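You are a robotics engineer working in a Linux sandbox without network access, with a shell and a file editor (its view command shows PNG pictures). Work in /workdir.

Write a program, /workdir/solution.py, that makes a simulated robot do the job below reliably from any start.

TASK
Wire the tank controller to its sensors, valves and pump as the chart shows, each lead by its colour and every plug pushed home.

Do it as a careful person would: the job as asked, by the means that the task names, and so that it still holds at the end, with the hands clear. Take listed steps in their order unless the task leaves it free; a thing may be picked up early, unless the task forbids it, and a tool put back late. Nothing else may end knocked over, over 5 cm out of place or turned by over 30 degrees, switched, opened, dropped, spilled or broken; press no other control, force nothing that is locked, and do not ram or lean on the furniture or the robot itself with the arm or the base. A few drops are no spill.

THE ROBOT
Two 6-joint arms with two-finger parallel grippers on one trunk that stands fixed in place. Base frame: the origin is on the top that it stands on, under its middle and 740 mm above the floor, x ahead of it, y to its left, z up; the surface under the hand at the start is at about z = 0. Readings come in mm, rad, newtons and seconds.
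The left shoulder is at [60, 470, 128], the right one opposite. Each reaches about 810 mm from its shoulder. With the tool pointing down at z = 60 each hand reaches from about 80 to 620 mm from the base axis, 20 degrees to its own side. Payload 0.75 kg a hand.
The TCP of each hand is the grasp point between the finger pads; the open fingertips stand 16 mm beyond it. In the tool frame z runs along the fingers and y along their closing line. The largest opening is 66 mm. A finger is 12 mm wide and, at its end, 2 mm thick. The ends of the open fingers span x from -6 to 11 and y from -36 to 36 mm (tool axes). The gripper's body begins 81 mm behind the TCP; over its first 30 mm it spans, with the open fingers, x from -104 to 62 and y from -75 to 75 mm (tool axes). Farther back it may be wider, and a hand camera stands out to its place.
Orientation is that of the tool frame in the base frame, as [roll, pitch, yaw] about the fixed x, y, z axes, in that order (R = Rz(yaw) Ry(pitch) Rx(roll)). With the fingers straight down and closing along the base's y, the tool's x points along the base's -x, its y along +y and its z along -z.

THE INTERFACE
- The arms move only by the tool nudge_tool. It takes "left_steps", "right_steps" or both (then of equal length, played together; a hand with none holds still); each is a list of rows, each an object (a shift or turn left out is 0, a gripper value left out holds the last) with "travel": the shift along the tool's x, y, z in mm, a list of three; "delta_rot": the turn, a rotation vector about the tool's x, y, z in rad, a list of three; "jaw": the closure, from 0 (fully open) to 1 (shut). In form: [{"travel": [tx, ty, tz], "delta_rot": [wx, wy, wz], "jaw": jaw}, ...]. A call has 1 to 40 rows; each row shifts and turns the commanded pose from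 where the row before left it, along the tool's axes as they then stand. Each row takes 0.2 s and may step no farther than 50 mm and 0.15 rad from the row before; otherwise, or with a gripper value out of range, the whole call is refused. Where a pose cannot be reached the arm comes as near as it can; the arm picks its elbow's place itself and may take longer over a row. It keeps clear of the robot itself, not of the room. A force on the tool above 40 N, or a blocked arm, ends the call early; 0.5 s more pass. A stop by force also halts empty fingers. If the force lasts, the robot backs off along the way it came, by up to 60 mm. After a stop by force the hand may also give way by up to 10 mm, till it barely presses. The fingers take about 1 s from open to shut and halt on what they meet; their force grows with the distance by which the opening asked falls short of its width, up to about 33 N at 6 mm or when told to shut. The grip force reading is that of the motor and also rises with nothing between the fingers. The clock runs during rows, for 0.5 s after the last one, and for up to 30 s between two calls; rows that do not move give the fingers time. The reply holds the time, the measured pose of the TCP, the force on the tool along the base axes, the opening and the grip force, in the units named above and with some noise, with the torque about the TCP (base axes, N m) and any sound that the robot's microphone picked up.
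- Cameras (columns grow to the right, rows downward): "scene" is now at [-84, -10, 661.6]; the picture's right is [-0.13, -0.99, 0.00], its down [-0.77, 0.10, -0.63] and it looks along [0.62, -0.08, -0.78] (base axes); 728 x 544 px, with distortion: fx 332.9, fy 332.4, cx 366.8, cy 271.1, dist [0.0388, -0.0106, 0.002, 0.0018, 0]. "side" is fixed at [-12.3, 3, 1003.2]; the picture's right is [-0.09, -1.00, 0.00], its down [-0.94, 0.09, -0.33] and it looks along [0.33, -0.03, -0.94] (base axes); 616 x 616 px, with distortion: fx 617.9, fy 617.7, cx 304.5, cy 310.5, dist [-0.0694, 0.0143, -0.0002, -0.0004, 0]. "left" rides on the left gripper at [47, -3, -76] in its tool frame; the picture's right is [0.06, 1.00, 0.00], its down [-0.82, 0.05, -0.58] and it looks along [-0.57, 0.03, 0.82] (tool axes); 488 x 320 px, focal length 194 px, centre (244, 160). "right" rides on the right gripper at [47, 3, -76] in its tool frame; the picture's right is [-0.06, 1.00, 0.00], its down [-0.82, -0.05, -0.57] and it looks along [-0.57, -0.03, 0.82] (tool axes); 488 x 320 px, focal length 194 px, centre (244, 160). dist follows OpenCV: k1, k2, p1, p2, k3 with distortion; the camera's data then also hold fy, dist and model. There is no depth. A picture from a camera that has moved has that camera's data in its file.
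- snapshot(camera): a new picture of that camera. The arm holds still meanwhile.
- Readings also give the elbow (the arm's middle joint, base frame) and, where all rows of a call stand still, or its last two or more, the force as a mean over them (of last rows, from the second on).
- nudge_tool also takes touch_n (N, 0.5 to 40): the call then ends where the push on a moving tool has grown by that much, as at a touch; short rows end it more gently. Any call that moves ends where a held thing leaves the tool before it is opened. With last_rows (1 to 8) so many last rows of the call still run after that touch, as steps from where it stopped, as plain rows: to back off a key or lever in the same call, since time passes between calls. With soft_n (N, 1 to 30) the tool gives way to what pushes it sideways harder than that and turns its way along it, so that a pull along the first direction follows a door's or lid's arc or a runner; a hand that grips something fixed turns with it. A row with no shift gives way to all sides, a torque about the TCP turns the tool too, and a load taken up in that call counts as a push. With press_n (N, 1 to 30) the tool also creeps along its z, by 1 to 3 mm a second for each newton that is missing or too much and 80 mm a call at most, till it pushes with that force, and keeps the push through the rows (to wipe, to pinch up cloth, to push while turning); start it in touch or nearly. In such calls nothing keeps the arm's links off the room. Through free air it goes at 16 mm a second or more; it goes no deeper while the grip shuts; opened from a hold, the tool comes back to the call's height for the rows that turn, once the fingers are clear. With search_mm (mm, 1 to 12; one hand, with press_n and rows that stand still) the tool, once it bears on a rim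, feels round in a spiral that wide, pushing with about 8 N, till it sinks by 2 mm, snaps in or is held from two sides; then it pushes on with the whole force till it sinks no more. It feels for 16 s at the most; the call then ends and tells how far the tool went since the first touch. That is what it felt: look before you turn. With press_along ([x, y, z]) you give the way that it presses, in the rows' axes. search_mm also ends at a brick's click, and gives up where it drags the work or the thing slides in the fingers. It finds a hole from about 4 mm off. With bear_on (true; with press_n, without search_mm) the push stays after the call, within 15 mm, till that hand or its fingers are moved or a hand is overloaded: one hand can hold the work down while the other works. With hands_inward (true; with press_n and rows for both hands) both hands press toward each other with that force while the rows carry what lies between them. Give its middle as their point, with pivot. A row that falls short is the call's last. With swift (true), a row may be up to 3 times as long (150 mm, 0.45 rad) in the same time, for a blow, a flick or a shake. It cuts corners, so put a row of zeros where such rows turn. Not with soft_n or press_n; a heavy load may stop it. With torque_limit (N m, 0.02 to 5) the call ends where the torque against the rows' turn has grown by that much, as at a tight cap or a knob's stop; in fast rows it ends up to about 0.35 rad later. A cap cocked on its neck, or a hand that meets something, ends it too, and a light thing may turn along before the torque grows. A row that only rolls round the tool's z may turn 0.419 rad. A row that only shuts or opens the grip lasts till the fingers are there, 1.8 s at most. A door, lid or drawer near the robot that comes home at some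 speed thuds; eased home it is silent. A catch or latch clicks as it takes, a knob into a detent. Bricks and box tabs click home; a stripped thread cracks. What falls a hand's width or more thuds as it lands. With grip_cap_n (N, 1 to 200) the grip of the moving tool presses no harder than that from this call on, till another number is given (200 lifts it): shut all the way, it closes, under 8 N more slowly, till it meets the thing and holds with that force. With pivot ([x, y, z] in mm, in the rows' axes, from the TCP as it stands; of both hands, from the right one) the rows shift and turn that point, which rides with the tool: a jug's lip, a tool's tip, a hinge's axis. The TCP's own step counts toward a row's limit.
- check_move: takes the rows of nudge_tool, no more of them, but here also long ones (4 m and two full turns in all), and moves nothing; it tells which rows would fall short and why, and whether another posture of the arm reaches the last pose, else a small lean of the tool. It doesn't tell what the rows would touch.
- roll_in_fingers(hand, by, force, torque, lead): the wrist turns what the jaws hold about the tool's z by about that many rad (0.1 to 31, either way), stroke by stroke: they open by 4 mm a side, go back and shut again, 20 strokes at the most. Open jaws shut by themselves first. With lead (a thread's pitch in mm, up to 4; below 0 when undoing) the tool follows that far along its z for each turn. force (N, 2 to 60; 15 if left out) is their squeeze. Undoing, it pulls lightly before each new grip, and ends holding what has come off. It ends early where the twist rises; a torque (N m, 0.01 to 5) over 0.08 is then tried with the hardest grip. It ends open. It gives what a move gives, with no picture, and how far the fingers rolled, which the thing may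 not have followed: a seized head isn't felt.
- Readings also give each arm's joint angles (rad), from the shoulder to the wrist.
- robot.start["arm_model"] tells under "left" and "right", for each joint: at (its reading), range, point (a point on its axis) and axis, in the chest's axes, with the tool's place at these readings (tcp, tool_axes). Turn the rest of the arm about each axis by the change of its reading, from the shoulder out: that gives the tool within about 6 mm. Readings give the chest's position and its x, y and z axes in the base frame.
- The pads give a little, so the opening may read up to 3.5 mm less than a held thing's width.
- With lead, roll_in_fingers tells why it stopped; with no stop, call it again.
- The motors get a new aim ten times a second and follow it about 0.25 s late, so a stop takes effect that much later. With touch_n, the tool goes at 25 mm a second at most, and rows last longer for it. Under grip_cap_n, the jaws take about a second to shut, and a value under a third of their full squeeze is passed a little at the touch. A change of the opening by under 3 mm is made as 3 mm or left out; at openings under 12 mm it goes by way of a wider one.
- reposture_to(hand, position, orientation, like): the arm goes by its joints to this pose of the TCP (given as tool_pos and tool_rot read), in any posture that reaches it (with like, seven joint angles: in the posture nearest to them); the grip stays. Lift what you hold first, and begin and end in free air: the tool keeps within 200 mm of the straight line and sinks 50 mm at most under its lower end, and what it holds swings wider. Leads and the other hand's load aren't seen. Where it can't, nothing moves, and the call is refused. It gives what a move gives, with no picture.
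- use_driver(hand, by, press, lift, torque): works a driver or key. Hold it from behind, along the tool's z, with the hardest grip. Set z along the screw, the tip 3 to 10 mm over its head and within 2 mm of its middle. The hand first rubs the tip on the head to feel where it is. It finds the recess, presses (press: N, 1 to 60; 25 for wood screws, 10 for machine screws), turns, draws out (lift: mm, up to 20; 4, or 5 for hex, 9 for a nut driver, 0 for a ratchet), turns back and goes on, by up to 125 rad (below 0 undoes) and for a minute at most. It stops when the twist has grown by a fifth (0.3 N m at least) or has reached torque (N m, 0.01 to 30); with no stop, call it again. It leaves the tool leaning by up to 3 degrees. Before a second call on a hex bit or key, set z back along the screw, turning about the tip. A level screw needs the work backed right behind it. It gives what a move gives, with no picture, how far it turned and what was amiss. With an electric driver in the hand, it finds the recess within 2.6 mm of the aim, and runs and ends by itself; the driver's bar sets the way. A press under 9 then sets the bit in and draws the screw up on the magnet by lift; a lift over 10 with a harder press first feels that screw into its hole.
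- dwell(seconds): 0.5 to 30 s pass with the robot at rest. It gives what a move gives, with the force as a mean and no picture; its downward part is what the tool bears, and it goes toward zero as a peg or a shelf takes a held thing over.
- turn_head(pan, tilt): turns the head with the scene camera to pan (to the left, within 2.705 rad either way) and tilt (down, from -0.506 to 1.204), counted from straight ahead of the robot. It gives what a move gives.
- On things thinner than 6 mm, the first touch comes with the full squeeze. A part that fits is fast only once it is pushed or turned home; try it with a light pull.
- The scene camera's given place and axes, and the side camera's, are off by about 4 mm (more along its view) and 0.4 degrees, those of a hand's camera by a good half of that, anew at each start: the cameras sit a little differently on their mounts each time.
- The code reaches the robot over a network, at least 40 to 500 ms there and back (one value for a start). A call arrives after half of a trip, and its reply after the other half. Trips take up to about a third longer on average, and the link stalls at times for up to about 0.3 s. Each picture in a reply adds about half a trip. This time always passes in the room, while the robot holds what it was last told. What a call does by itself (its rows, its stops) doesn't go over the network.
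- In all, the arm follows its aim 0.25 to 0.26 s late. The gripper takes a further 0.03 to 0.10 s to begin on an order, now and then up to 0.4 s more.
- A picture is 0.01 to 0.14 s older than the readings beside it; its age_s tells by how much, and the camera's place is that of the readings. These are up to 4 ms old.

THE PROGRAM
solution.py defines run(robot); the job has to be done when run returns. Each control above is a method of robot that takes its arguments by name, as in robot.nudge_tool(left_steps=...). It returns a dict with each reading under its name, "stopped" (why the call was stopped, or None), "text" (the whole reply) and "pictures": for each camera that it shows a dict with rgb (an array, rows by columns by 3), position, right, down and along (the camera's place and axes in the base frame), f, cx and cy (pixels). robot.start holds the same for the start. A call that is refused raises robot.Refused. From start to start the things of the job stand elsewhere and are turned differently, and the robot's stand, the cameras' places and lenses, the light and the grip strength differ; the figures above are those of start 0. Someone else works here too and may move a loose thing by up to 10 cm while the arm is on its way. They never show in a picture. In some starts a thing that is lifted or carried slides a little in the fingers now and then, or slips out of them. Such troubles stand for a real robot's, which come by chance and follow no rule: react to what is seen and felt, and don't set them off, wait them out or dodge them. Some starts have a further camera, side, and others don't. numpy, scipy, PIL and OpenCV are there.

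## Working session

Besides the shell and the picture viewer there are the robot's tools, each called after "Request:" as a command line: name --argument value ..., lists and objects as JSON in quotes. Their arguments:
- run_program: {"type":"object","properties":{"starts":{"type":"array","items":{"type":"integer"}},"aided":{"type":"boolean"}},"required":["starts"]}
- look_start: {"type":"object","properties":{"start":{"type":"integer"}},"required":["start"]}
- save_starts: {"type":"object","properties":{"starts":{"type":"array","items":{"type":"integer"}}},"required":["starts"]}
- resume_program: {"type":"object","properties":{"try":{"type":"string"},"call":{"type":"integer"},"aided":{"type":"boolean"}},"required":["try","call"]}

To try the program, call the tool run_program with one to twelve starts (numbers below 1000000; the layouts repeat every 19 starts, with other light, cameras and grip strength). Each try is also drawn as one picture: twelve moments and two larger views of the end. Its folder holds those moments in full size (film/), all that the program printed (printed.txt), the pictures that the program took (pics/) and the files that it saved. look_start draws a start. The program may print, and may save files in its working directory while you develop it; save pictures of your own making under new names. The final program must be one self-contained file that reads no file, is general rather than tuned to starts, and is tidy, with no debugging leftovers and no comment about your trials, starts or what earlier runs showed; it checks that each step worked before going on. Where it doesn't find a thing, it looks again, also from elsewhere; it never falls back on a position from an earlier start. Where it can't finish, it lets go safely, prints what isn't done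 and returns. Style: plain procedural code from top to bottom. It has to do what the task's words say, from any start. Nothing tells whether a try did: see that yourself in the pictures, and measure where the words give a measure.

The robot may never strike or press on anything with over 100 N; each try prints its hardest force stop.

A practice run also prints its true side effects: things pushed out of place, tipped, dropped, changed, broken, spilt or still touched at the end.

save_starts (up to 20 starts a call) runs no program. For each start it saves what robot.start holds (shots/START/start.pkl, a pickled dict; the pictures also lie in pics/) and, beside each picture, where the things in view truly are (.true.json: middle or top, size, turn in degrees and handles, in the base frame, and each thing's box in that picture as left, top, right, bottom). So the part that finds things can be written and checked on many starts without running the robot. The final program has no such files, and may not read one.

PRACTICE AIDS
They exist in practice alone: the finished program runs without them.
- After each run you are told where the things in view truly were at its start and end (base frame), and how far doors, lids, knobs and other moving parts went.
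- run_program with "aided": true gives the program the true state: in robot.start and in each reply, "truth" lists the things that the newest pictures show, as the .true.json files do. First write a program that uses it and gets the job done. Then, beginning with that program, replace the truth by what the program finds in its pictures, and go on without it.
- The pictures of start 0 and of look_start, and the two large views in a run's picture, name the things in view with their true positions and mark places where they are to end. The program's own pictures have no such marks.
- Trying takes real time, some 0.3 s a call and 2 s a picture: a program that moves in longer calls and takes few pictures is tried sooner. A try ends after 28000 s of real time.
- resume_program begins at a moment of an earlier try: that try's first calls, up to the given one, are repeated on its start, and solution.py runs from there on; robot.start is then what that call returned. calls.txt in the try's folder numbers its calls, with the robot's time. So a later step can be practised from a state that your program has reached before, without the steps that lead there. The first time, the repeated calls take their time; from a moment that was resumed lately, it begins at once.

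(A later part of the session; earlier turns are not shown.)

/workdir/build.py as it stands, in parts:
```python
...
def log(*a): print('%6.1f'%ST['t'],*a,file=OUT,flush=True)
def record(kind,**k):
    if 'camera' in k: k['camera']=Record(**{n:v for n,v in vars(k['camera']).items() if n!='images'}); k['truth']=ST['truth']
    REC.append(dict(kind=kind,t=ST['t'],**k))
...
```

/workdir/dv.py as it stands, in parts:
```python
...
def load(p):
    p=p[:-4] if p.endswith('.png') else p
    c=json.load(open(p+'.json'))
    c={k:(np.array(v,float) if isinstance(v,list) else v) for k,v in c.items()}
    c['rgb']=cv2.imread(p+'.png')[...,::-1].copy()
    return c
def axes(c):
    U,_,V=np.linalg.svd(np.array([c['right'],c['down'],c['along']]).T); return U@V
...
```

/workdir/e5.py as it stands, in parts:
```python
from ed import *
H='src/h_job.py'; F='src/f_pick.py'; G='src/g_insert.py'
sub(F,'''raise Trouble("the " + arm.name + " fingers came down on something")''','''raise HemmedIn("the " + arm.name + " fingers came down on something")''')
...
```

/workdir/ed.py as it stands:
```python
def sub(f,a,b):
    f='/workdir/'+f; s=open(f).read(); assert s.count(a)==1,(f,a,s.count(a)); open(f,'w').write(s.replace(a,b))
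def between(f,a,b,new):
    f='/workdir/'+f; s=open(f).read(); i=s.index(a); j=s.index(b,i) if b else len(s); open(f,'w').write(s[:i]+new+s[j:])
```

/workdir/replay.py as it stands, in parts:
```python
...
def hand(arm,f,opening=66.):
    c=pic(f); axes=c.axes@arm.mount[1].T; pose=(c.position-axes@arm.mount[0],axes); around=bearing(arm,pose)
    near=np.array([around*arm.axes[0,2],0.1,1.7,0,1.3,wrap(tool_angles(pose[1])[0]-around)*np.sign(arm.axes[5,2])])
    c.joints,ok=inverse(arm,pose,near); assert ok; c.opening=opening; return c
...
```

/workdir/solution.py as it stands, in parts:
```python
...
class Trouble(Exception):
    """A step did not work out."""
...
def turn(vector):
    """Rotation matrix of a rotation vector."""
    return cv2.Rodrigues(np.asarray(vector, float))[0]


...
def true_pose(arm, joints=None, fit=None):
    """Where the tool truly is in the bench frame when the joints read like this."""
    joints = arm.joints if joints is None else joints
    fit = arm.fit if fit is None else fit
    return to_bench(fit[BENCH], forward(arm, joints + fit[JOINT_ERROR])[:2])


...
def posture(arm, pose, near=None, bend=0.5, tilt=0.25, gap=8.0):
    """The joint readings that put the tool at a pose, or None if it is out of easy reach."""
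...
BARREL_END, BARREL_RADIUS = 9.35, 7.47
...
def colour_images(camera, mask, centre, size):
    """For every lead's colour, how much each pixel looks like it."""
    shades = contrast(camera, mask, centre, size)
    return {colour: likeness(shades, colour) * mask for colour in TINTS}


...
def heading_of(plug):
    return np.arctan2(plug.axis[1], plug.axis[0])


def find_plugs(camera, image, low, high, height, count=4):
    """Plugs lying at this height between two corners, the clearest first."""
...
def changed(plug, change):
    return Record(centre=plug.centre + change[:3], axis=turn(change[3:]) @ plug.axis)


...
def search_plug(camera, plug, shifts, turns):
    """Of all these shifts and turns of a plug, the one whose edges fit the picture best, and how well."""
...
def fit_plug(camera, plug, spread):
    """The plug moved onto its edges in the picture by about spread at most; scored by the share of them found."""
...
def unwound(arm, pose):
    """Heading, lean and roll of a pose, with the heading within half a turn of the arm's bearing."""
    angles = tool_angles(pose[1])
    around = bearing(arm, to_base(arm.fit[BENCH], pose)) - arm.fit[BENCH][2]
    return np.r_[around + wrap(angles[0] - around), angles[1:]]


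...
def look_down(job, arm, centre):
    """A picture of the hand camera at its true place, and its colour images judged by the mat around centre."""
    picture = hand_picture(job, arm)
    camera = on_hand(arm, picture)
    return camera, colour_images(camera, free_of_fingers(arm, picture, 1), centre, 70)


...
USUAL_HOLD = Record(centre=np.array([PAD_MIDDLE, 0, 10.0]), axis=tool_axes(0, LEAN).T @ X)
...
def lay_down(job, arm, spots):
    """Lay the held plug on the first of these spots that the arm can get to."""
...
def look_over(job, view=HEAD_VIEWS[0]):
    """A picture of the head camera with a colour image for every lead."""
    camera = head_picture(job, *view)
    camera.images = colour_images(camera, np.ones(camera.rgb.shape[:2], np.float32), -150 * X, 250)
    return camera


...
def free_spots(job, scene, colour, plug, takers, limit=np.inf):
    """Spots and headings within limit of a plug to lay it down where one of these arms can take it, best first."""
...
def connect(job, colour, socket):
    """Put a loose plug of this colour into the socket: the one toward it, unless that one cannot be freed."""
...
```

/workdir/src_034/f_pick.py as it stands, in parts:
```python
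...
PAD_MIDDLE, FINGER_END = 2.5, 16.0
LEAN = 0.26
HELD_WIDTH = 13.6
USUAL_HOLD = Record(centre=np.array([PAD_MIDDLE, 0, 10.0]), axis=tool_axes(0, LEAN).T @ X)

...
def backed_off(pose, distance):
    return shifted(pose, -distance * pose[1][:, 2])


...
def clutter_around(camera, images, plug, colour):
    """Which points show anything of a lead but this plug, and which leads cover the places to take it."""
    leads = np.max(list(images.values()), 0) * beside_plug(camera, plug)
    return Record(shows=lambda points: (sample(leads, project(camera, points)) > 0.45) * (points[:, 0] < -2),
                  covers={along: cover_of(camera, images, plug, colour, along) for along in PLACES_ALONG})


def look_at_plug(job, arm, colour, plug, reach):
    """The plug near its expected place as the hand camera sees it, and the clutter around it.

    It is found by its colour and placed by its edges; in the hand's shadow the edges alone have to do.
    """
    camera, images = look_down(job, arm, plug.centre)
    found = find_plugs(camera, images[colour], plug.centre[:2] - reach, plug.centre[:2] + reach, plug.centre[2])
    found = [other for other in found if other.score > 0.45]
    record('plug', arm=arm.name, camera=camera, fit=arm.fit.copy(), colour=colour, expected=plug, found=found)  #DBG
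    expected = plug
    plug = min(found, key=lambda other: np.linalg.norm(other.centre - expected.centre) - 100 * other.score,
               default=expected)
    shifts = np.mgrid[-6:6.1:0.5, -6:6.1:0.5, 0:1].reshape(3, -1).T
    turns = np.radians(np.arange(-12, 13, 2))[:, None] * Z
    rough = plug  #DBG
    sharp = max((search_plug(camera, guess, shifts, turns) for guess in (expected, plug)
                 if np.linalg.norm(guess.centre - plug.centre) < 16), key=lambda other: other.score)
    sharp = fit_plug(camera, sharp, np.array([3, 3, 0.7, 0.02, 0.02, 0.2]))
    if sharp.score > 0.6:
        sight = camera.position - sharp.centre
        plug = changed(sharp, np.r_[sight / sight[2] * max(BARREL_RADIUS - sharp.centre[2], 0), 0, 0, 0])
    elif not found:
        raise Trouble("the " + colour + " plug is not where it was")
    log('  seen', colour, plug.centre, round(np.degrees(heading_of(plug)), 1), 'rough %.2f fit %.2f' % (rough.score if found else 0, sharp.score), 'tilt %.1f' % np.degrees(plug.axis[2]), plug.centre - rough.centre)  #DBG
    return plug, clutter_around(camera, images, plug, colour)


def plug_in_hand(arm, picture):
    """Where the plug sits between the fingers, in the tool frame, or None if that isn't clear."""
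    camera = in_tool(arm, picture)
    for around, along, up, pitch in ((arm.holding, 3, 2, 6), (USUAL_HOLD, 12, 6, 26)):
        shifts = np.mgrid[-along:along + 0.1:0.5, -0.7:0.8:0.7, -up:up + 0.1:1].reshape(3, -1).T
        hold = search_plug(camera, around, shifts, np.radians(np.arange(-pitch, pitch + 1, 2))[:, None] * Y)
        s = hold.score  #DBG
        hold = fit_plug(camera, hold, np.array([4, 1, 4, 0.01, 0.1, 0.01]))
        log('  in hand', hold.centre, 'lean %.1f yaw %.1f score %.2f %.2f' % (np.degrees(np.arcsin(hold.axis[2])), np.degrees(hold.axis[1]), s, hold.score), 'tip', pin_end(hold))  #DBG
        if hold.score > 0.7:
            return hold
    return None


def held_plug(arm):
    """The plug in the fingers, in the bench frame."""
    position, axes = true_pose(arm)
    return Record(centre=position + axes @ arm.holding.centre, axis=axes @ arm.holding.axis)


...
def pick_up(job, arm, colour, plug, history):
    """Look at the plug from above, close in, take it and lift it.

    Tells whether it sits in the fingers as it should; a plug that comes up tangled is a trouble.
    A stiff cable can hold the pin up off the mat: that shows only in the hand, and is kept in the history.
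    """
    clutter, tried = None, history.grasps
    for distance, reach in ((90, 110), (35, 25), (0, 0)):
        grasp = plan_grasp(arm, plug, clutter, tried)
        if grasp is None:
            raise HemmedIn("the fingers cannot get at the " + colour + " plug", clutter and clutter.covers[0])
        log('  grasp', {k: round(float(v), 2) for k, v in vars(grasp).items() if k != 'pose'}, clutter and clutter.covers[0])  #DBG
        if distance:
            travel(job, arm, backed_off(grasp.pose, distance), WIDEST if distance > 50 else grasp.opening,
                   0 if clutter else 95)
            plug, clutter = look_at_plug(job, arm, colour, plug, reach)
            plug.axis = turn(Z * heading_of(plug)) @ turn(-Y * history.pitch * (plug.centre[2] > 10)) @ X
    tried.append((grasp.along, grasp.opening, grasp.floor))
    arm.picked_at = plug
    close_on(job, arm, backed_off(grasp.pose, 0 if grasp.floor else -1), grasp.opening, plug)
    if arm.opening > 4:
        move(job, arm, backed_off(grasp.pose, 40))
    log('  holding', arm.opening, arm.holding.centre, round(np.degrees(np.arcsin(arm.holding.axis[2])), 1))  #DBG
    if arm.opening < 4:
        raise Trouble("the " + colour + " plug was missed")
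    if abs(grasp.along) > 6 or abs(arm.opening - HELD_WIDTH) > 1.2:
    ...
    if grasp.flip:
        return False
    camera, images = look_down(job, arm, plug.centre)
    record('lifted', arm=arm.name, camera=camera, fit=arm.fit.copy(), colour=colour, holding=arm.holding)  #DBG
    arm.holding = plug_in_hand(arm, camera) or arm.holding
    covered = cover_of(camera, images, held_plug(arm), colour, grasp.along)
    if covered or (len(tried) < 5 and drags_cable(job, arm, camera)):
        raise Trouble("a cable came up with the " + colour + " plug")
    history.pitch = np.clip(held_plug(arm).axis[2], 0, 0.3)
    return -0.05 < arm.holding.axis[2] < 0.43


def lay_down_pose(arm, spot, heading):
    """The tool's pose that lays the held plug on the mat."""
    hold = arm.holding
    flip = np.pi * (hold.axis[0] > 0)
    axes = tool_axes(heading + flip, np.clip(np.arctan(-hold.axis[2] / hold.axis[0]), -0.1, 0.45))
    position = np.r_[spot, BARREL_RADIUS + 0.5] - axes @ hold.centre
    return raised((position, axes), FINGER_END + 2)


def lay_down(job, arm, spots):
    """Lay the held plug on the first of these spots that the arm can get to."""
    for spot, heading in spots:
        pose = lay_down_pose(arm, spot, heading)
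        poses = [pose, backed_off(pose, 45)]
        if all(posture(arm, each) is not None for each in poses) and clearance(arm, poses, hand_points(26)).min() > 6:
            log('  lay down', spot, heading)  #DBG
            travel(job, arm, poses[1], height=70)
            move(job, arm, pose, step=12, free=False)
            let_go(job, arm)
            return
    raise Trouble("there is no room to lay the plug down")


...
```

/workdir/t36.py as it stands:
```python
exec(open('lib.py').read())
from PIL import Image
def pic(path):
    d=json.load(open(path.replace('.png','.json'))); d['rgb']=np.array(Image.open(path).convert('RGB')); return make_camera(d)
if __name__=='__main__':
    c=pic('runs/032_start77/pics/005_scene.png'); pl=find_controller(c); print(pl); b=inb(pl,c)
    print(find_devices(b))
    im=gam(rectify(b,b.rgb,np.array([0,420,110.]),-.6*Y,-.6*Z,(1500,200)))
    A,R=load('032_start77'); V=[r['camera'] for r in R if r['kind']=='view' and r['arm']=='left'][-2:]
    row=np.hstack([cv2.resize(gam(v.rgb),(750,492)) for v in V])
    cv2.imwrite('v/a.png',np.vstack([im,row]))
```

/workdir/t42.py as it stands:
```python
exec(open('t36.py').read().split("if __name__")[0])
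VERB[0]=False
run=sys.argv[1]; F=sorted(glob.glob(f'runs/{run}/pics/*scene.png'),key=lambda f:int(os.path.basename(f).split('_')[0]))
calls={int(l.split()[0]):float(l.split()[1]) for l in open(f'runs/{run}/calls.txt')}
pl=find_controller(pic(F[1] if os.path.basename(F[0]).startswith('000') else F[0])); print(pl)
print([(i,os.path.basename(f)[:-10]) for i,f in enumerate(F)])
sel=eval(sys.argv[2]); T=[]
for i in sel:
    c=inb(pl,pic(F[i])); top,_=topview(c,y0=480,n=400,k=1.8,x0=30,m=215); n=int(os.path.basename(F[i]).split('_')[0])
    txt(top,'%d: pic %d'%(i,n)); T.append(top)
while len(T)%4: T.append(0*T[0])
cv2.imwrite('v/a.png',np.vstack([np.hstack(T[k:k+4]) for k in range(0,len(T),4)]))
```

View /workdir/v/a.png

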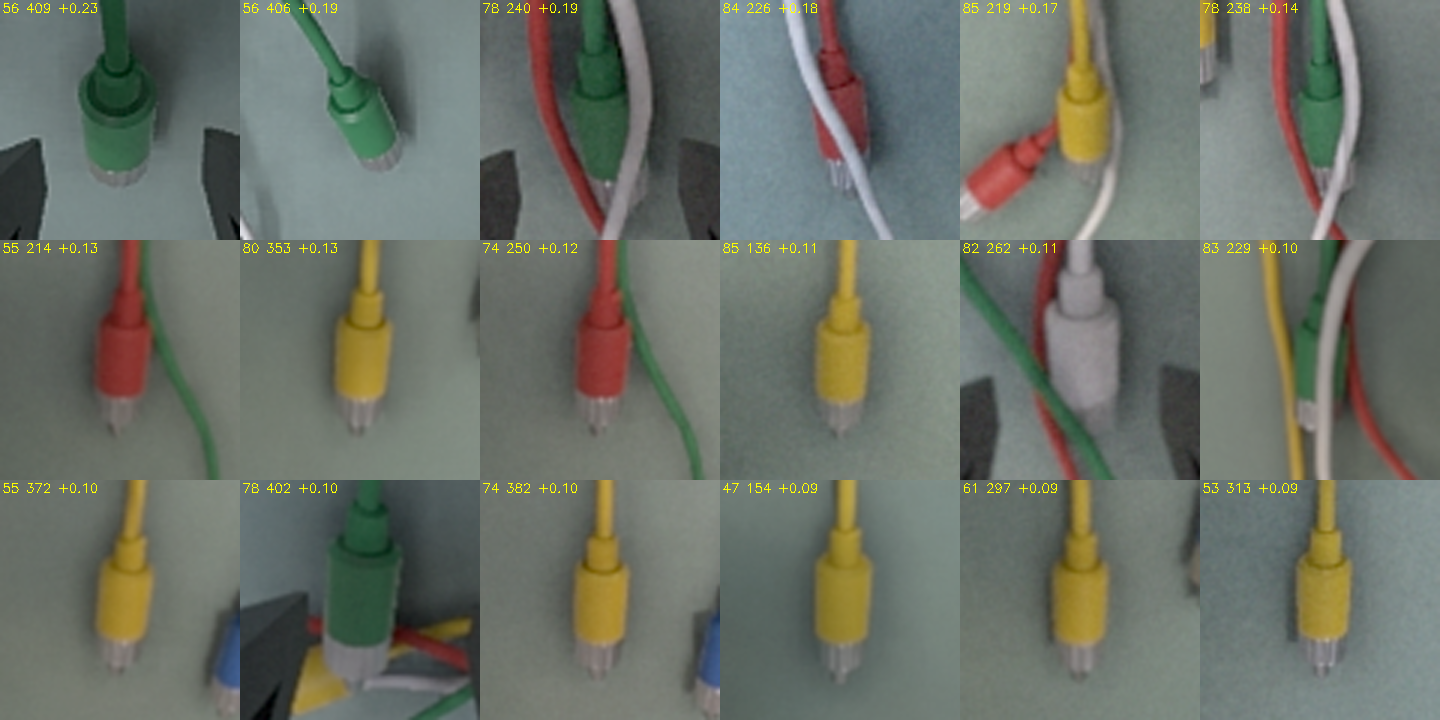

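```bash
cd /workdir && cat > e7.py <<'E'
from ed import *
between('src/f_pick.py','def look_at_plug(','def plug_in_hand','''def pitched(plug, pitch):
    return Record(centre=plug.centre, axis=turn(Z * heading_of(plug)) @ turn(-Y * pitch) @ X)


def rest_height(pitch):
    """The height of a plug's middle when the plug rests on the mat with this pitch."""
    return BARREL_RADIUS + 16 * max(-np.sin(pitch), 0)


def lifted_to(camera, plug, height):
    """The plug moved toward the camera until it lies at least this high."""
    sight = camera.position - plug.centre
    return changed(plug, np.r_[sight / sight[2] * max(height - plug.centre[2], 0), 0, 0, 0])


def look_at_plug(job, arm, colour, plug, reach):
    """The plug near its expected place as the hand camera sees it, and the clutter around it.

    It is found by its colour and placed by its edges; in the hand's shadow the edges alone have to do.
    It counts as level unless it clearly stands on its pin, as it does when its cable is kinked.
    """
    camera, images = look_down(job, arm, plug.centre)
    found = find_plugs(camera, images[colour], plug.centre[:2] - reach, plug.centre[:2] + reach, plug.centre[2])
    found = [other for other in found if other.score > 0.45]
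    record('plug', arm=arm.name, camera=camera, fit=arm.fit.copy(), colour=colour, expected=plug, found=found)  #DBG
    expected, pitch = plug, np.arcsin(plug.axis[2]) * (plug.axis[2] < -STEEP)
    plug = pitched(min(found, key=lambda other: np.linalg.norm(other.centre - expected.centre) - 100 * other.score,
                       default=expected), pitch)
    shifts = np.mgrid[-6:6.1:0.5, -6:6.1:0.5, 0:1].reshape(3, -1).T
    turns = np.radians(np.arange(-12, 13, 2))[:, None] * Z
    rough = plug  #DBG
    sharp = max((search_plug(camera, guess, shifts, turns) for guess in (expected, plug)
                 if np.linalg.norm(guess.centre - plug.centre) < 16), key=lambda other: other.score)
    if not pitch:
        steep = max((search_plug(camera, lifted_to(camera, pitched(plug, dip), rest_height(dip)), shifts, turns)
                     for dip in (-0.3, -0.38, -0.46, -0.54, -0.62)), key=lambda other: other.score)
        log('  steep %.2f level %.2f dip %.2f' % (steep.score, sharp.score, steep.axis[2]))  #DBG
        if steep.score > max(sharp.score + 0.15, 0.64):
            plug, sharp, pitch = steep, steep, np.arcsin(steep.axis[2])
    sharp = fit_plug(camera, sharp, np.array([3, 3, 0.7, 0.02, 0.02, 0.2]))
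    if sharp.score > 0.6:
        plug = lifted_to(camera, sharp, rest_height(pitch))
    elif not found:
        raise Trouble("the " + colour + " plug is not where it was")
    log('  seen', colour, plug.centre, round(np.degrees(heading_of(plug)), 1), 'rough %.2f fit %.2f' % (max([f.score for f in found] + [0]), sharp.score), 'tilt %.1f' % np.degrees(plug.axis[2]), plug.centre - rough.centre, 'STEEP' * bool(pitch))  #DBG
    return pitched(plug, pitch), clutter_around(camera, images, plug, colour)


''')
sub('src/f_pick.py','LEAN = 0.26\n','LEAN = 0.26\nSTEEP = 0.25\n')
sub('src/f_pick.py','''            plug.axis = turn(Z * heading_of(plug)) @ turn(-Y * history.pitch * (plug.centre[2] > 10)) @ X
''','''            if plug.axis[2] > -STEEP and (history.pitch < 0 or plug.centre[2] > 10):
                plug = pitched(plug, history.pitch)
''')
sub('src/f_pick.py','''    A stiff cable can hold the pin up off the mat: that shows only in the hand, and is kept in the history.
''','''    A stiff cable can tilt the plug a little: that shows only in the hand, and is kept in the history.
''')
sub('src/f_pick.py','np.clip(held_plug(arm).axis[2], 0, 0.3)','np.clip(held_plug(arm).axis[2], -0.22, 0.3)')
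sub('src/f_pick.py','''    position = np.r_[spot, BARREL_RADIUS + 0.5] - axes @ hold.centre
''','''    position = np.r_[spot, rest_height(axes[2] @ hold.axis) + 0.5] - axes @ hold.centre
''')
sub('src/f_pick.py','''    """Lay the held plug on the first of these spots that the arm can get to."""
    for spot, heading in spots:
        pose = lay_down_pose(arm, spot, heading)
        poses = [pose, backed_off(pose, 45)]
''','''    """Lay the held plug on the first of these spots that the arm can get to without twisting the cable."""
    for spot, heading in spots:
        pose = lay_down_pose(arm, spot, heading)
        poses = [pose, backed_off(pose, 45)]
        if abs(unwound(arm, pose)[0] - unwound(arm, true_pose(arm))[0]) > np.pi:
            continue
''')
E
python3 e7.py && cat > exp.txt <<'E'
def experiment(job):
    wires=[Record(colour=c,port=p,device=d) for p,(c,d) in enumerate((('green',7),('blue',5),('red',8),('yellow',6),('white',9)))]
    for s in (6,3):
        if s not in job.seated: connect(job,'yellow',s)
    look_over(job); print(job.seated)
E
python3 build.py 1300 034_start94 900 "experiment(job)" && cat exp.txt >> solution.py
```

```text
1875 lines
```

Request:
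resume_program --try "034_start94" --call 510

```text
start 94: the program ran to its end; ended at 930 s after 32 calls; force stops 0; side effects: none; picture: runs/036_start94/film.png
truly, at the start (base frame, mm): blue lead middle [244.0, 120.0, 3.0]; blue plug middle [259.0, 366.0, 7.0], turned 173.0 degrees; blue plug middle [230.0, -126.0, 7.0], turned 179.0 degrees; yellow lead middle [242.0, -35.0, 4.0]; yellow plug middle [195.0, 207.0, 7.0], turned 17.0 degrees; yellow plug middle [291.0, -276.0, 7.0], turned -172.0 degrees; green lead middle [309.0, 50.0, 3.0]; green plug middle [326.0, 296.0, 7.0], turned 171.0 degrees; green plug middle [292.0, -196.0, 7.0], turned 168.0 degrees; red lead middle [344.0, -47.0, 5.0]; red plug middle [349.0, 199.0, 7.0], turned 3.0 degrees; red plug middle [334.0, -293.0, 7.0], turned -178.0 degrees; white lead middle [356.0, 121.0, 3.0]; white plug middle [352.0, 367.0, 7.0], turned 174.0 degrees; white plug middle [357.0, -126.0, 7.0], turned 159.0 degrees; wiring chart middle [635.0, 20.0, 187.0], turned -90.0 degrees
truly, at the end (base frame, mm): blue lead middle [307.0, 215.0, 18.0]; blue plug middle [406.0, 350.0, 39.0], turned 67.0 degrees; blue plug middle [406.0, 76.0, 40.0], turned 120.0 degrees; yellow lead middle [305.0, 116.0, 22.0]; yellow plug middle [405.0, -16.0, 40.0], turned 86.0 degrees; yellow plug middle [405.0, 230.0, 41.0], turned -141.0 degrees; green lead middle [298.0, -30.0, 17.0]; green plug middle [406.0, 122.0, 40.0], turned 32.0 degrees; green plug middle [405.0, -170.0, 40.0], turned 88.0 degrees; red lead middle [303.0, -118.0, 14.0]; red plug middle [406.0, 30.0, 40.0], turned -89.0 degrees; red plug middle [405.0, -270.0, 40.0], turned -160.0 degrees; white lead middle [303.0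, -213.0, 17.0]; white plug middle [406.0, -62.0, 40.0], turned -89.0 degrees; white plug middle [405.0, -370.0, 39.0], turned 116.0 degrees; rail stops carton middle [590.0, -636.0, 23.0], turned -87.0 degrees
{0: 'green', 7: 'green', 1: 'blue', 5: 'blue', 2: 'red', 8: 'red', 4: 'white', 9: 'white', 6: 'yellow', 3: 'yellow'}
```

```bash
cd /workdir && cut -c1-170 runs/036_start94/log.txt | head -30; python3 build.py 1000 034_start94 500 "experiment(job)" && cat exp.txt >> solution.py
```

```text
 887.5 connect yellow 3 [(array([-208.,  253.,    7.]), -57, np.float64(0.75))]
 887.5   grasp {'lean': 0.26, 'roll': 0.0, 'along': 0.0, 'opening': 28.0, 'floor': 0.0, 'flip': 0.0, 'cost': 0.0} None
 892.0   steep 0.67 level 0.46 dip -0.37
 892.0   seen yellow [-216.   252.2   13.4] -43.3 rough 0.99 fit 0.84 tilt -22.2 [-2.   4.2  5.9] STEEP
 892.0   grasp {'lean': 0.26, 'roll': 0.0, 'along': 0.0, 'opening': 28.0, 'floor': 0.0, 'flip': 0.0, 'cost': 0.0} None
 895.0   seen yellow [-216.2  251.7   13.4] -43.3 rough 1.00 fit 0.90 tilt -21.7 [ 0.3 -0.5  0. ] STEEP
 895.0   grasp {'lean': 0.26, 'roll': 0.0, 'along': 0.0, 'opening': 28.0, 'floor': 0.0, 'flip': 0.0, 'cost': 0.0} None
 896.9   settle [-0.1  0.1  0.8]
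 898.5   down [-0.1  1.1 -1. ]
 901.2   holding 13.3 [ 1.8 -0.   6.9] 15.5
 901.2   in hand [3.  0.  6.6] lean 16.5 yaw -0.1 score 0.73 0.85 tip [-23.1  -0.   14.3]
 907.3   in hand [3.1 0.1 6.5] lean 16.9 yaw 0.0 score 0.83 0.90 tip [-23.    0.1  14.4]
 907.3   socket [ 0.2 -0.1 -0.6] 46 1.0
 910.7   settle [-0.8 -0.5 -1. ]
 911.6   settle [ 1.1  0.1 -0.8]
 913.0     entry [-0.5 -0.2 -0.3] [-0.  -0.2] F [-6.5 11.8 -1.1] w 13.3 
 914.4     10N [ 2.8  0.9 -0.3] [-0.2 -0.2] F [-16.2  10.4   0.4] w 13.3 
 916.6    TEXT ['heard: snap']
 916.6     push 18 [8.1 0.7 0.4] [ 0.6 -0.2] F [-4.8 -6.   7.8] w 13.3 SNAP
 918.2 STOPPED stopped in row 5 (left hand): the arm was blocked; the commanded pose is now the measured one
 918.2     push 18 [7.8 0.1 0.4] [ 0.4 -0.1] F [  6.1 -10.    5.4] w 13.3 SNAP
1875 lines
```

Request:
resume_program --try "034_start94" --call 311

```text
start 94: the program ran to its end; ended at 634 s after 65 calls; force stops 0; side effects: none; picture: runs/037_start94/film.png
truly, at the start (base frame, mm): blue lead middle [244.0, 120.0, 3.0]; blue plug middle [259.0, 366.0, 7.0], turned 173.0 degrees; blue plug middle [230.0, -126.0, 7.0], turned 179.0 degrees; yellow lead middle [242.0, -35.0, 4.0]; yellow plug middle [195.0, 207.0, 7.0], turned 17.0 degrees; yellow plug middle [291.0, -276.0, 7.0], turned -172.0 degrees; green lead middle [309.0, 50.0, 3.0]; green plug middle [326.0, 296.0, 7.0], turned 171.0 degrees; green plug middle [292.0, -196.0, 7.0], turned 168.0 degrees; red lead middle [344.0, -47.0, 5.0]; red plug middle [349.0, 199.0, 7.0], turned 3.0 degrees; red plug middle [334.0, -293.0, 7.0], turned -178.0 degrees; white lead middle [356.0, 121.0, 3.0]; white plug middle [352.0, 367.0, 7.0], turned 174.0 degrees; white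 plug middle [357.0, -126.0, 7.0], turned 159.0 degrees; wiring chart middle [635.0, 20.0, 187.0], turned -90.0 degrees
truly, at the end (base frame, mm): blue lead middle [295.0, 205.0, 16.0]; blue plug middle [406.0, 350.0, 39.0], turned 67.0 degrees; blue plug middle [406.0, 76.0, 40.0], turned 122.0 degrees; yellow lead middle [311.0, 95.0, 19.0]; yellow plug middle [406.0, 230.0, 40.0], turned -91.0 degrees; yellow plug middle [406.0, -16.0, 40.0], turned 90.0 degrees; green lead middle [299.0, -28.0, 17.0]; green plug middle [406.0, 122.0, 40.0], turned 31.0 degrees; green plug middle [405.0, -170.0, 40.0], turned 87.0 degrees; red lead middle [302.0, -120.0, 15.0]; red plug middle [406.0, 30.0, 40.0], turned -89.0 degrees; red plug middle [405.0, -270.0, 40.0], turned -160.0 degrees; white lead middle [304.0, -215.0, 17.0]; white plug middle [406.0, -62.0, 40.0], turned -89.0 degrees; white plug middle [405.0, -370.0, 39.0], turned 115.0 degrees; rail stops carton middle [590.0, -636.0, 23.0], turned -87.0 degrees
{0: 'green', 7: 'green', 1: 'blue', 5: 'blue', 2: 'red', 8: 'red', 4: 'white', 9: 'white', 6: 'yellow', 3: 'yellow'}
```

Request:
resume_program --try "034_start94" --call 356

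```text
start 94: the program ran to its end; ended at 721 s after 65 calls; force stops 0; side effects: none; picture: runs/038_start94/film.png
truly, at the start (base frame, mm): blue lead middle [244.0, 120.0, 3.0]; blue plug middle [259.0, 366.0, 7.0], turned 173.0 degrees; blue plug middle [230.0, -126.0, 7.0], turned 179.0 degrees; yellow lead middle [242.0, -35.0, 4.0]; yellow plug middle [195.0, 207.0, 7.0], turned 17.0 degrees; yellow plug middle [291.0, -276.0, 7.0], turned -172.0 degrees; green lead middle [309.0, 50.0, 3.0]; green plug middle [326.0, 296.0, 7.0], turned 171.0 degrees; green plug middle [292.0, -196.0, 7.0], turned 168.0 degrees; red lead middle [344.0, -47.0, 5.0]; red plug middle [349.0, 199.0, 7.0], turned 3.0 degrees; red plug middle [334.0, -293.0, 7.0], turned -178.0 degrees; white lead middle [356.0, 121.0, 3.0]; white plug middle [352.0, 367.0, 7.0], turned 174.0 degrees; white plug middle [357.0, -126.0, 7.0], turned 159.0 degrees; wiring chart middle [635.0, 20.0, 187.0], turned -90.0 degrees
truly, at the end (base frame, mm): blue lead middle [295.0, 205.0, 16.0]; blue plug middle [406.0, 350.0, 39.0], turned 67.0 degrees; blue plug middle [406.0, 76.0, 40.0], turned 121.0 degrees; yellow lead middle [301.0, 107.0, 20.0]; yellow plug middle [406.0, 230.0, 40.0], turned 91.0 degrees; yellow plug middle [406.0, -16.0, 41.0], turned -88.0 degrees; green lead middle [299.0, -30.0, 17.0]; green plug middle [406.0, 122.0, 40.0], turned 31.0 degrees; green plug middle [405.0, -170.0, 40.0], turned 88.0 degrees; red lead middle [301.0, -120.0, 15.0]; red plug middle [406.0, 30.0, 40.0], turned -89.0 degrees; red plug middle [405.0, -270.0, 40.0], turned -160.0 degrees; white lead middle [303.0, -215.0, 17.0]; white plug middle [406.0,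 -62.0, 40.0], turned -89.0 degrees; white plug middle [405.0, -370.0, 39.0], turned 115.0 degrees; rail stops carton middle [590.0, -636.0, 23.0], turned -87.0 degrees
{0: 'green', 7: 'green', 1: 'blue', 5: 'blue', 2: 'red', 8: 'red', 4: 'white', 9: 'white', 6: 'yellow', 3: 'yellow'}
```

```bash
cd /workdir && for r in 037 038; do grep -E "connect|TROUBLE|lay down|STEEP|steep|in hand|STOPPED|FREE" runs/${r}_start94/log.txt | cut -c1-150; echo; done; python3 build.py final && cp solution.py final_039.py && awk 'length>120{print FNR": "length}' solution.py; rm -rf src_039; cp -r src src_039
```

```text
 532.0 connect yellow 6 [(array([-188., -246.,    7.]), -93, np.float64(0.77)), (array([-209.,  144.,    7.]), 165, np.float64(0.76))]
 542.9   steep 0.73 level 0.48 dip -0.58
 542.9   seen yellow [-218.9  143.    16.8] 156.3 rough 0.93 fit 0.65 tilt -33.0 [ 6.1 -2.   9.3] STEEP
 546.2   seen yellow [-219.9  142.7   16.8] 155.6 rough 1.00 fit 0.69 tilt -31.7 [-1.  -0.3 -0. ] STEEP
 552.5   in hand [-0.2  0.1 10.3] lean 6.2 yaw 0.0 score 0.66 0.91 tip [-27.2   0.1  13.2]
 565.3   in hand [-0.2  0.1 10.7] lean 9.3 yaw -0.3 score 0.83 0.99 tip [-27.1  -0.   15.1]
 584.5 connect yellow 3 [(array([-162., -175.,    7.]), -84, np.float64(0.76))]
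 589.8   steep 0.56 level 0.56 dip -0.51
 592.3   steep 0.58 level 0.59 dip -0.51
 599.0   in hand [ 0.6  1.4 14.2] lean 15.6 yaw 0.4 score 0.45 0.81 tip [-25.6   1.6  21.5]
 607.6   in hand [ 1.   1.4 13. ] lean 15.0 yaw -0.0 score 0.77 0.97 tip [-25.3   1.4  20. ]
 619.4 STOPPED stopped in row 5 (right hand): the arm was blocked; the commanded pose is now the measured one
 621.2 STOPPED stopped in row 6 (right hand): the arm was blocked; the commanded pose is now the measured one
 623.0 STOPPED stopped in row 6 (right hand): the arm was blocked; the commanded pose is now the measured one

 629.5 connect yellow 6 [(array([-197.,   97.,    7.]), -96, np.float64(0.79)), (array([-180., -185.,    7.]), -87, np.float64(0.75))]
 634.8   steep 0.72 level 0.35 dip -0.58
 634.8   seen yellow [-205.7   95.8   16.8] -80.0 rough 0.97 fit 0.85 tilt -31.5 [2.3 5.3 9.3] STEEP
 638.0   seen yellow [-205.9   94.7   16.8] -80.4 rough 0.99 fit 0.91 tilt -30.7 [-0.2  0.3  0. ] STEEP
 644.3   in hand [4.1 0.1 9. ] lean 13.5 yaw -0.1 score 0.70 0.85 tip [-22.4   0.   15.4]
 651.1   in hand [4.1 0.1 9.4] lean 13.4 yaw -0.7 score 0.79 0.93 tip [-22.3  -0.2  15.8]
 673.4 connect yellow 3 [(array([-166., -184.,    7.]), -87, np.float64(0.78))]
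 679.0   steep 0.54 level 0.49 dip -0.51
 681.5   steep 0.59 level 0.57 dip -0.51
 687.9   in hand [-1.2  1.4 17.4] lean 13.6 yaw -0.0 score 0.45 0.85 tip [-27.6   1.4  23.8]
 698.2   in hand [-0.1  1.4 15. ] lean 14.1 yaw -0.9 score 0.77 0.91 tip [-26.5   1.   21.6]
 708.3 STOPPED stopped in row 5 (right hand): the arm was blocked; the commanded pose is now the measured one
 710.3 STOPPED stopped in row 7 (right hand): the arm was blocked; the commanded pose is now the measured one

1784 lines
```

```bash
cd /workdir && python3 - <<'E'
import subprocess
subprocess.run(['python3','t42.py','034_start86','range(1,29)'])
E
```

```text
[320. 136.   0.]
[(0, '000'), (1, '004'), (2, '048'), (3, '049'), (4, '050'), (5, '087'), (6, '112'), (7, '137'), (8, '175'), (9, '176'), (10, '204'), (11, '236'), (12, '237'), (13, '264'), (14, '287'), (15, '305'), (16, '307'), (17, '332'), (18, '349'), (19, '376'), (20, '377'), (21, '402'), (22, '425'), (23, '448'), (24, '470'), (25, '486'), (26, '508'), (27, '524'), (28, '550'), (29, '551'), (30, '576')]
```

View /workdir/v/a.png

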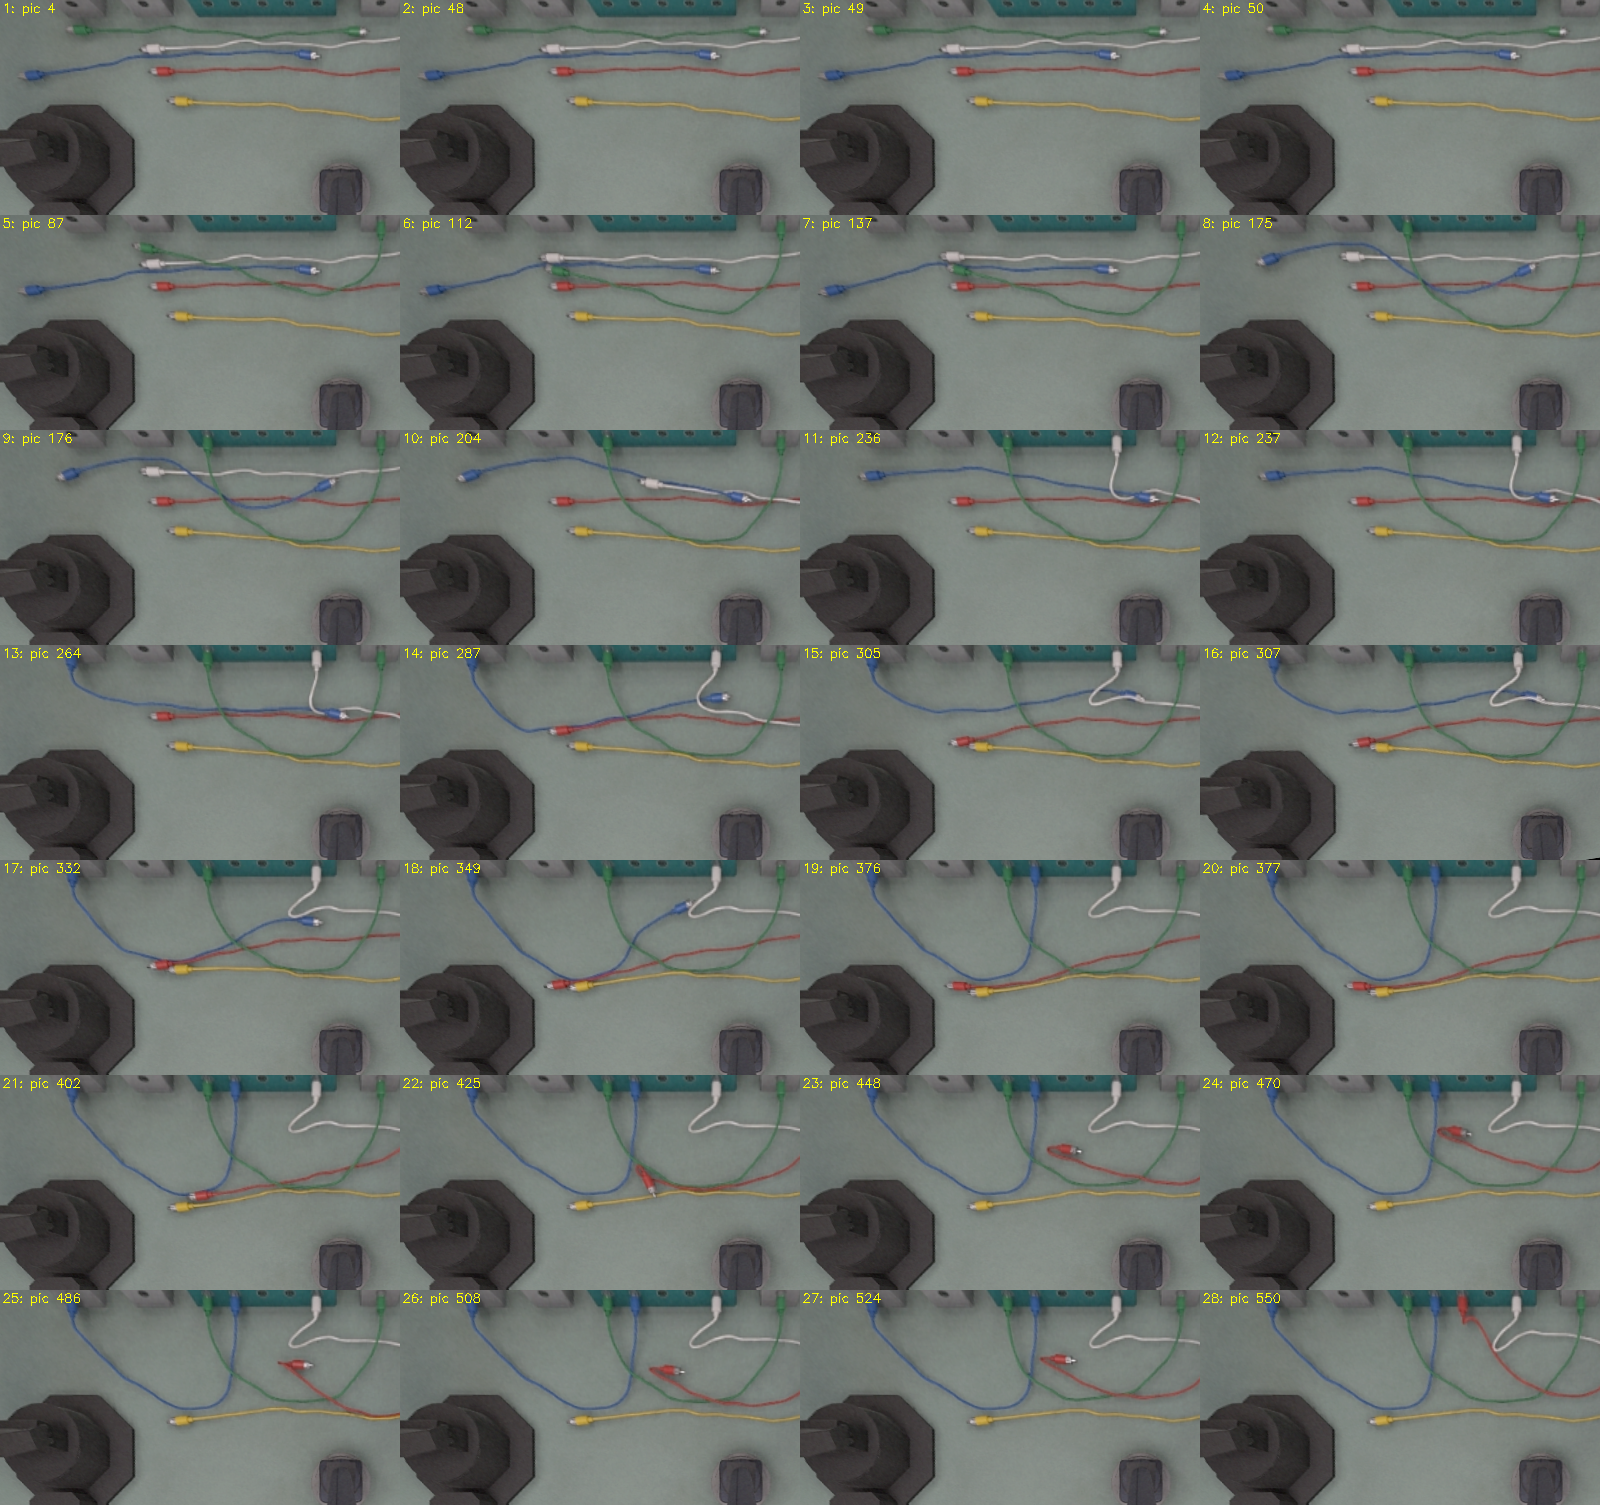

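```bash
cd /workdir && python3 build.py 1000 034_start94 500 "experiment(job)" && cat exp.txt >> solution.py
```

```text
1875 lines
```

Request:
resume_program --try "034_start94" --call 287

```text
start 94: the program ran to its end; ended at 578 s after 72 calls; force stops 0; side effects: none; picture: runs/039_start94/film.png
truly, at the start (base frame, mm): blue lead middle [244.0, 120.0, 3.0]; blue plug middle [259.0, 366.0, 7.0], turned 173.0 degrees; blue plug middle [230.0, -126.0, 7.0], turned 179.0 degrees; yellow lead middle [242.0, -35.0, 4.0]; yellow plug middle [195.0, 207.0, 7.0], turned 17.0 degrees; yellow plug middle [291.0, -276.0, 7.0], turned -172.0 degrees; green lead middle [309.0, 50.0, 3.0]; green plug middle [326.0, 296.0, 7.0], turned 171.0 degrees; green plug middle [292.0, -196.0, 7.0], turned 168.0 degrees; red lead middle [344.0, -47.0, 5.0]; red plug middle [349.0, 199.0, 7.0], turned 3.0 degrees; red plug middle [334.0, -293.0, 7.0], turned -178.0 degrees; white lead middle [356.0, 121.0, 3.0]; white plug middle [352.0, 367.0, 7.0], turned 174.0 degrees; white plug middle [357.0, -126.0, 7.0], turned 159.0 degrees; wiring chart middle [635.0, 20.0, 187.0], turned -90.0 degrees
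truly, at the end (base frame, mm): blue lead middle [297.0, 207.0, 17.0]; blue plug middle [406.0, 350.0, 39.0], turned 66.0 degrees; blue plug middle [406.0, 76.0, 40.0], turned 121.0 degrees; yellow lead middle [290.0, 94.0, 17.0]; yellow plug middle [406.0, 230.0, 40.0], turned -87.0 degrees; yellow plug middle [406.0, -16.0, 40.0], turned -93.0 degrees; green lead middle [298.0, -28.0, 18.0]; green plug middle [406.0, 122.0, 40.0], turned 31.0 degrees; green plug middle [405.0, -170.0, 40.0], turned 86.0 degrees; red lead middle [302.0, -119.0, 15.0]; red plug middle [406.0, 30.0, 40.0], turned -89.0 degrees; red plug middle [405.0, -270.0, 40.0], turned -160.0 degrees; white lead middle [302.0, -214.0, 17.0]; white plug middle [406.0, -62.0, 40.0], turned -89.0 degrees; white plug middle [405.0, -370.0, 39.0], turned 116.0 degrees; rail stops carton middle [590.0, -636.0, 23.0], turned -87.0 degrees
{0: 'green', 7: 'green', 1: 'blue', 5: 'blue', 2: 'red', 8: 'red', 4: 'white', 9: 'white', 6: 'yellow', 3: 'yellow'}
```

```bash
cd /workdir && cp final_039.py solution.py; r=$(ls runs | tail -1); echo $r; grep -E "connect|TROUBLE|lay down|STEEP|seen|in hand|STOPPED|FREE|push" runs/$r/log.txt | cut -c1-150
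```

```text
039_start94
 479.8 connect yellow 6 [(array([-157., -307.,    7.]), -87, np.float64(0.79)), (array([-188.,  162.,    7.]), 120, np.float64(0.72))]
 486.4   seen yellow [-194.2  165.3    7.9] 118.8 rough 1.00 fit 0.87 tilt 0.5 [ 1.8 -1.7  0.4] 
 488.7   seen yellow [-194.6  164.9    7.9] 119.2 rough 1.00 fit 0.90 tilt 0.1 [ 1.6 -2.3 -0. ] 
 496.2   in hand [-0.5  0.2 12.8] lean 15.9 yaw 0.1 score 0.59 0.72 tip [-26.6   0.2  20.2]
 508.5   in hand [-0.9  0.1 13.5] lean 16.0 yaw 0.1 score 0.79 0.88 tip [-27.1   0.1  21. ]
 517.6     push 18 [ 9.2  0.7 -0.9] [ 0.7 -0.1] F [-4.  -2.3 -2.2] w 13.6 SNAP
 519.7     push 18 [ 9.6  0.7 -0.6] [0.8 0. ] F [-4.6 -0.3 -2.4] w 13.6 SNAP
 528.7 connect yellow 3 [(array([-168., -210.,    7.]), -93, np.float64(0.77))]
 534.5   seen yellow [-169.  -215.2    7.5] -90.9 rough 1.00 fit 0.74 tilt 3.7 [-0.5  0.8  0. ] 
 537.1   seen yellow [-168.2 -213.4    9.7] -90.6 rough 1.00 fit 0.79 tilt -0.7 [0.3 4.3 2.2] 
 543.6   in hand [ 0.1  1.4 14.6] lean 13.4 yaw 0.4 score 0.49 0.81 tip [-26.4   1.7  20.9]
 554.0   in hand [ 0.9  1.4 12.8] lean 13.5 yaw -0.1 score 0.77 0.90 tip [-25.5   1.4  19.2]
 562.1     push 18 [ 4.8  0.  -1.3] [-0.3 -0.2] F [-5.6  2.9  5.9] w 13.6 
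 563.9 STOPPED stopped in row 5 (right hand): the arm was blocked; the commanded pose is now the measured one
 563.9     push 24 [ 5.2 -0.3 -1.2] [ 0.  -0.2] F [-3.  -5.7 -2.2] w 13.6 
 565.6 STOPPED stopped in row 6 (right hand): the arm was blocked; the commanded pose is now the measured one
 565.6     push 29 [ 8.3 -0.4 -1.1] [0.3 0.1] F [ 0.  -1.8 -3.1] w 13.6 SNAP
 567.4 STOPPED stopped in row 6 (right hand): the arm was blocked; the commanded pose is now the measured one
 567.4     push 29 [ 8.9 -0.6 -1.2] [0.1 0.1] F [-3.1 -5.3 -3.5] w 13.6 SNAP
```

```bash
cd /workdir && cat > t48.py <<'E'
exec(open('replay.py').read().split("if __name__=='__main__':\n    run")[0])
run='034_start94'; A,R=load(run); seated=R[2]['seated']
for h in A: A[h].fit=[r for r in R if r.get('arm')==h][0]['fit']; A[h].seated=seated
a=A['left']; job=Record(arms=list(A.values()),bench=R[2]['bench'],seated=seated)
sc=inb(job.bench,pic(f'runs/{run}/pics/326_scene.png')); sc.images=colour_images(sc,np.ones(sc.rgb.shape[:2],np.float32),-150*X,250)
a.joints=hand(a,f'runs/{run}/pics/340_left.png').joints; a.holding=USUAL_HOLD
plug=Record(centre=np.array([-194.6,164.9,7.9]),axis=turn(Z*np.radians(119.2))@X)
def travel(job,arm,goal,**k): print('wrist from %.2f to %.2f'%(arm.joints[5],posture(arm,goal)[5]))
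def move(*a,**k): pass
def let_go(*a,**k): pass
t=time.time(); lay_down(job,a,free_spots(job,sc,'yellow',plug,[a],70)); print(time.time()-t)
E
python3 t48.py; for r in runs/02[45]_start* runs/032_start*; do awk '/ push [0-9]+ /{ if($0~/SNAP/ && !s){print $3; s=1} } / entry /{s=0}' $r/log.txt; done | sort | uniq -c; cmp solution.py final_039.py
```

```text
  lay down [-220  140] 1.480432468377241
wrist from 2.96 to 2.78
0.03217482566833496
    268 18
     84 24
      4 29
```

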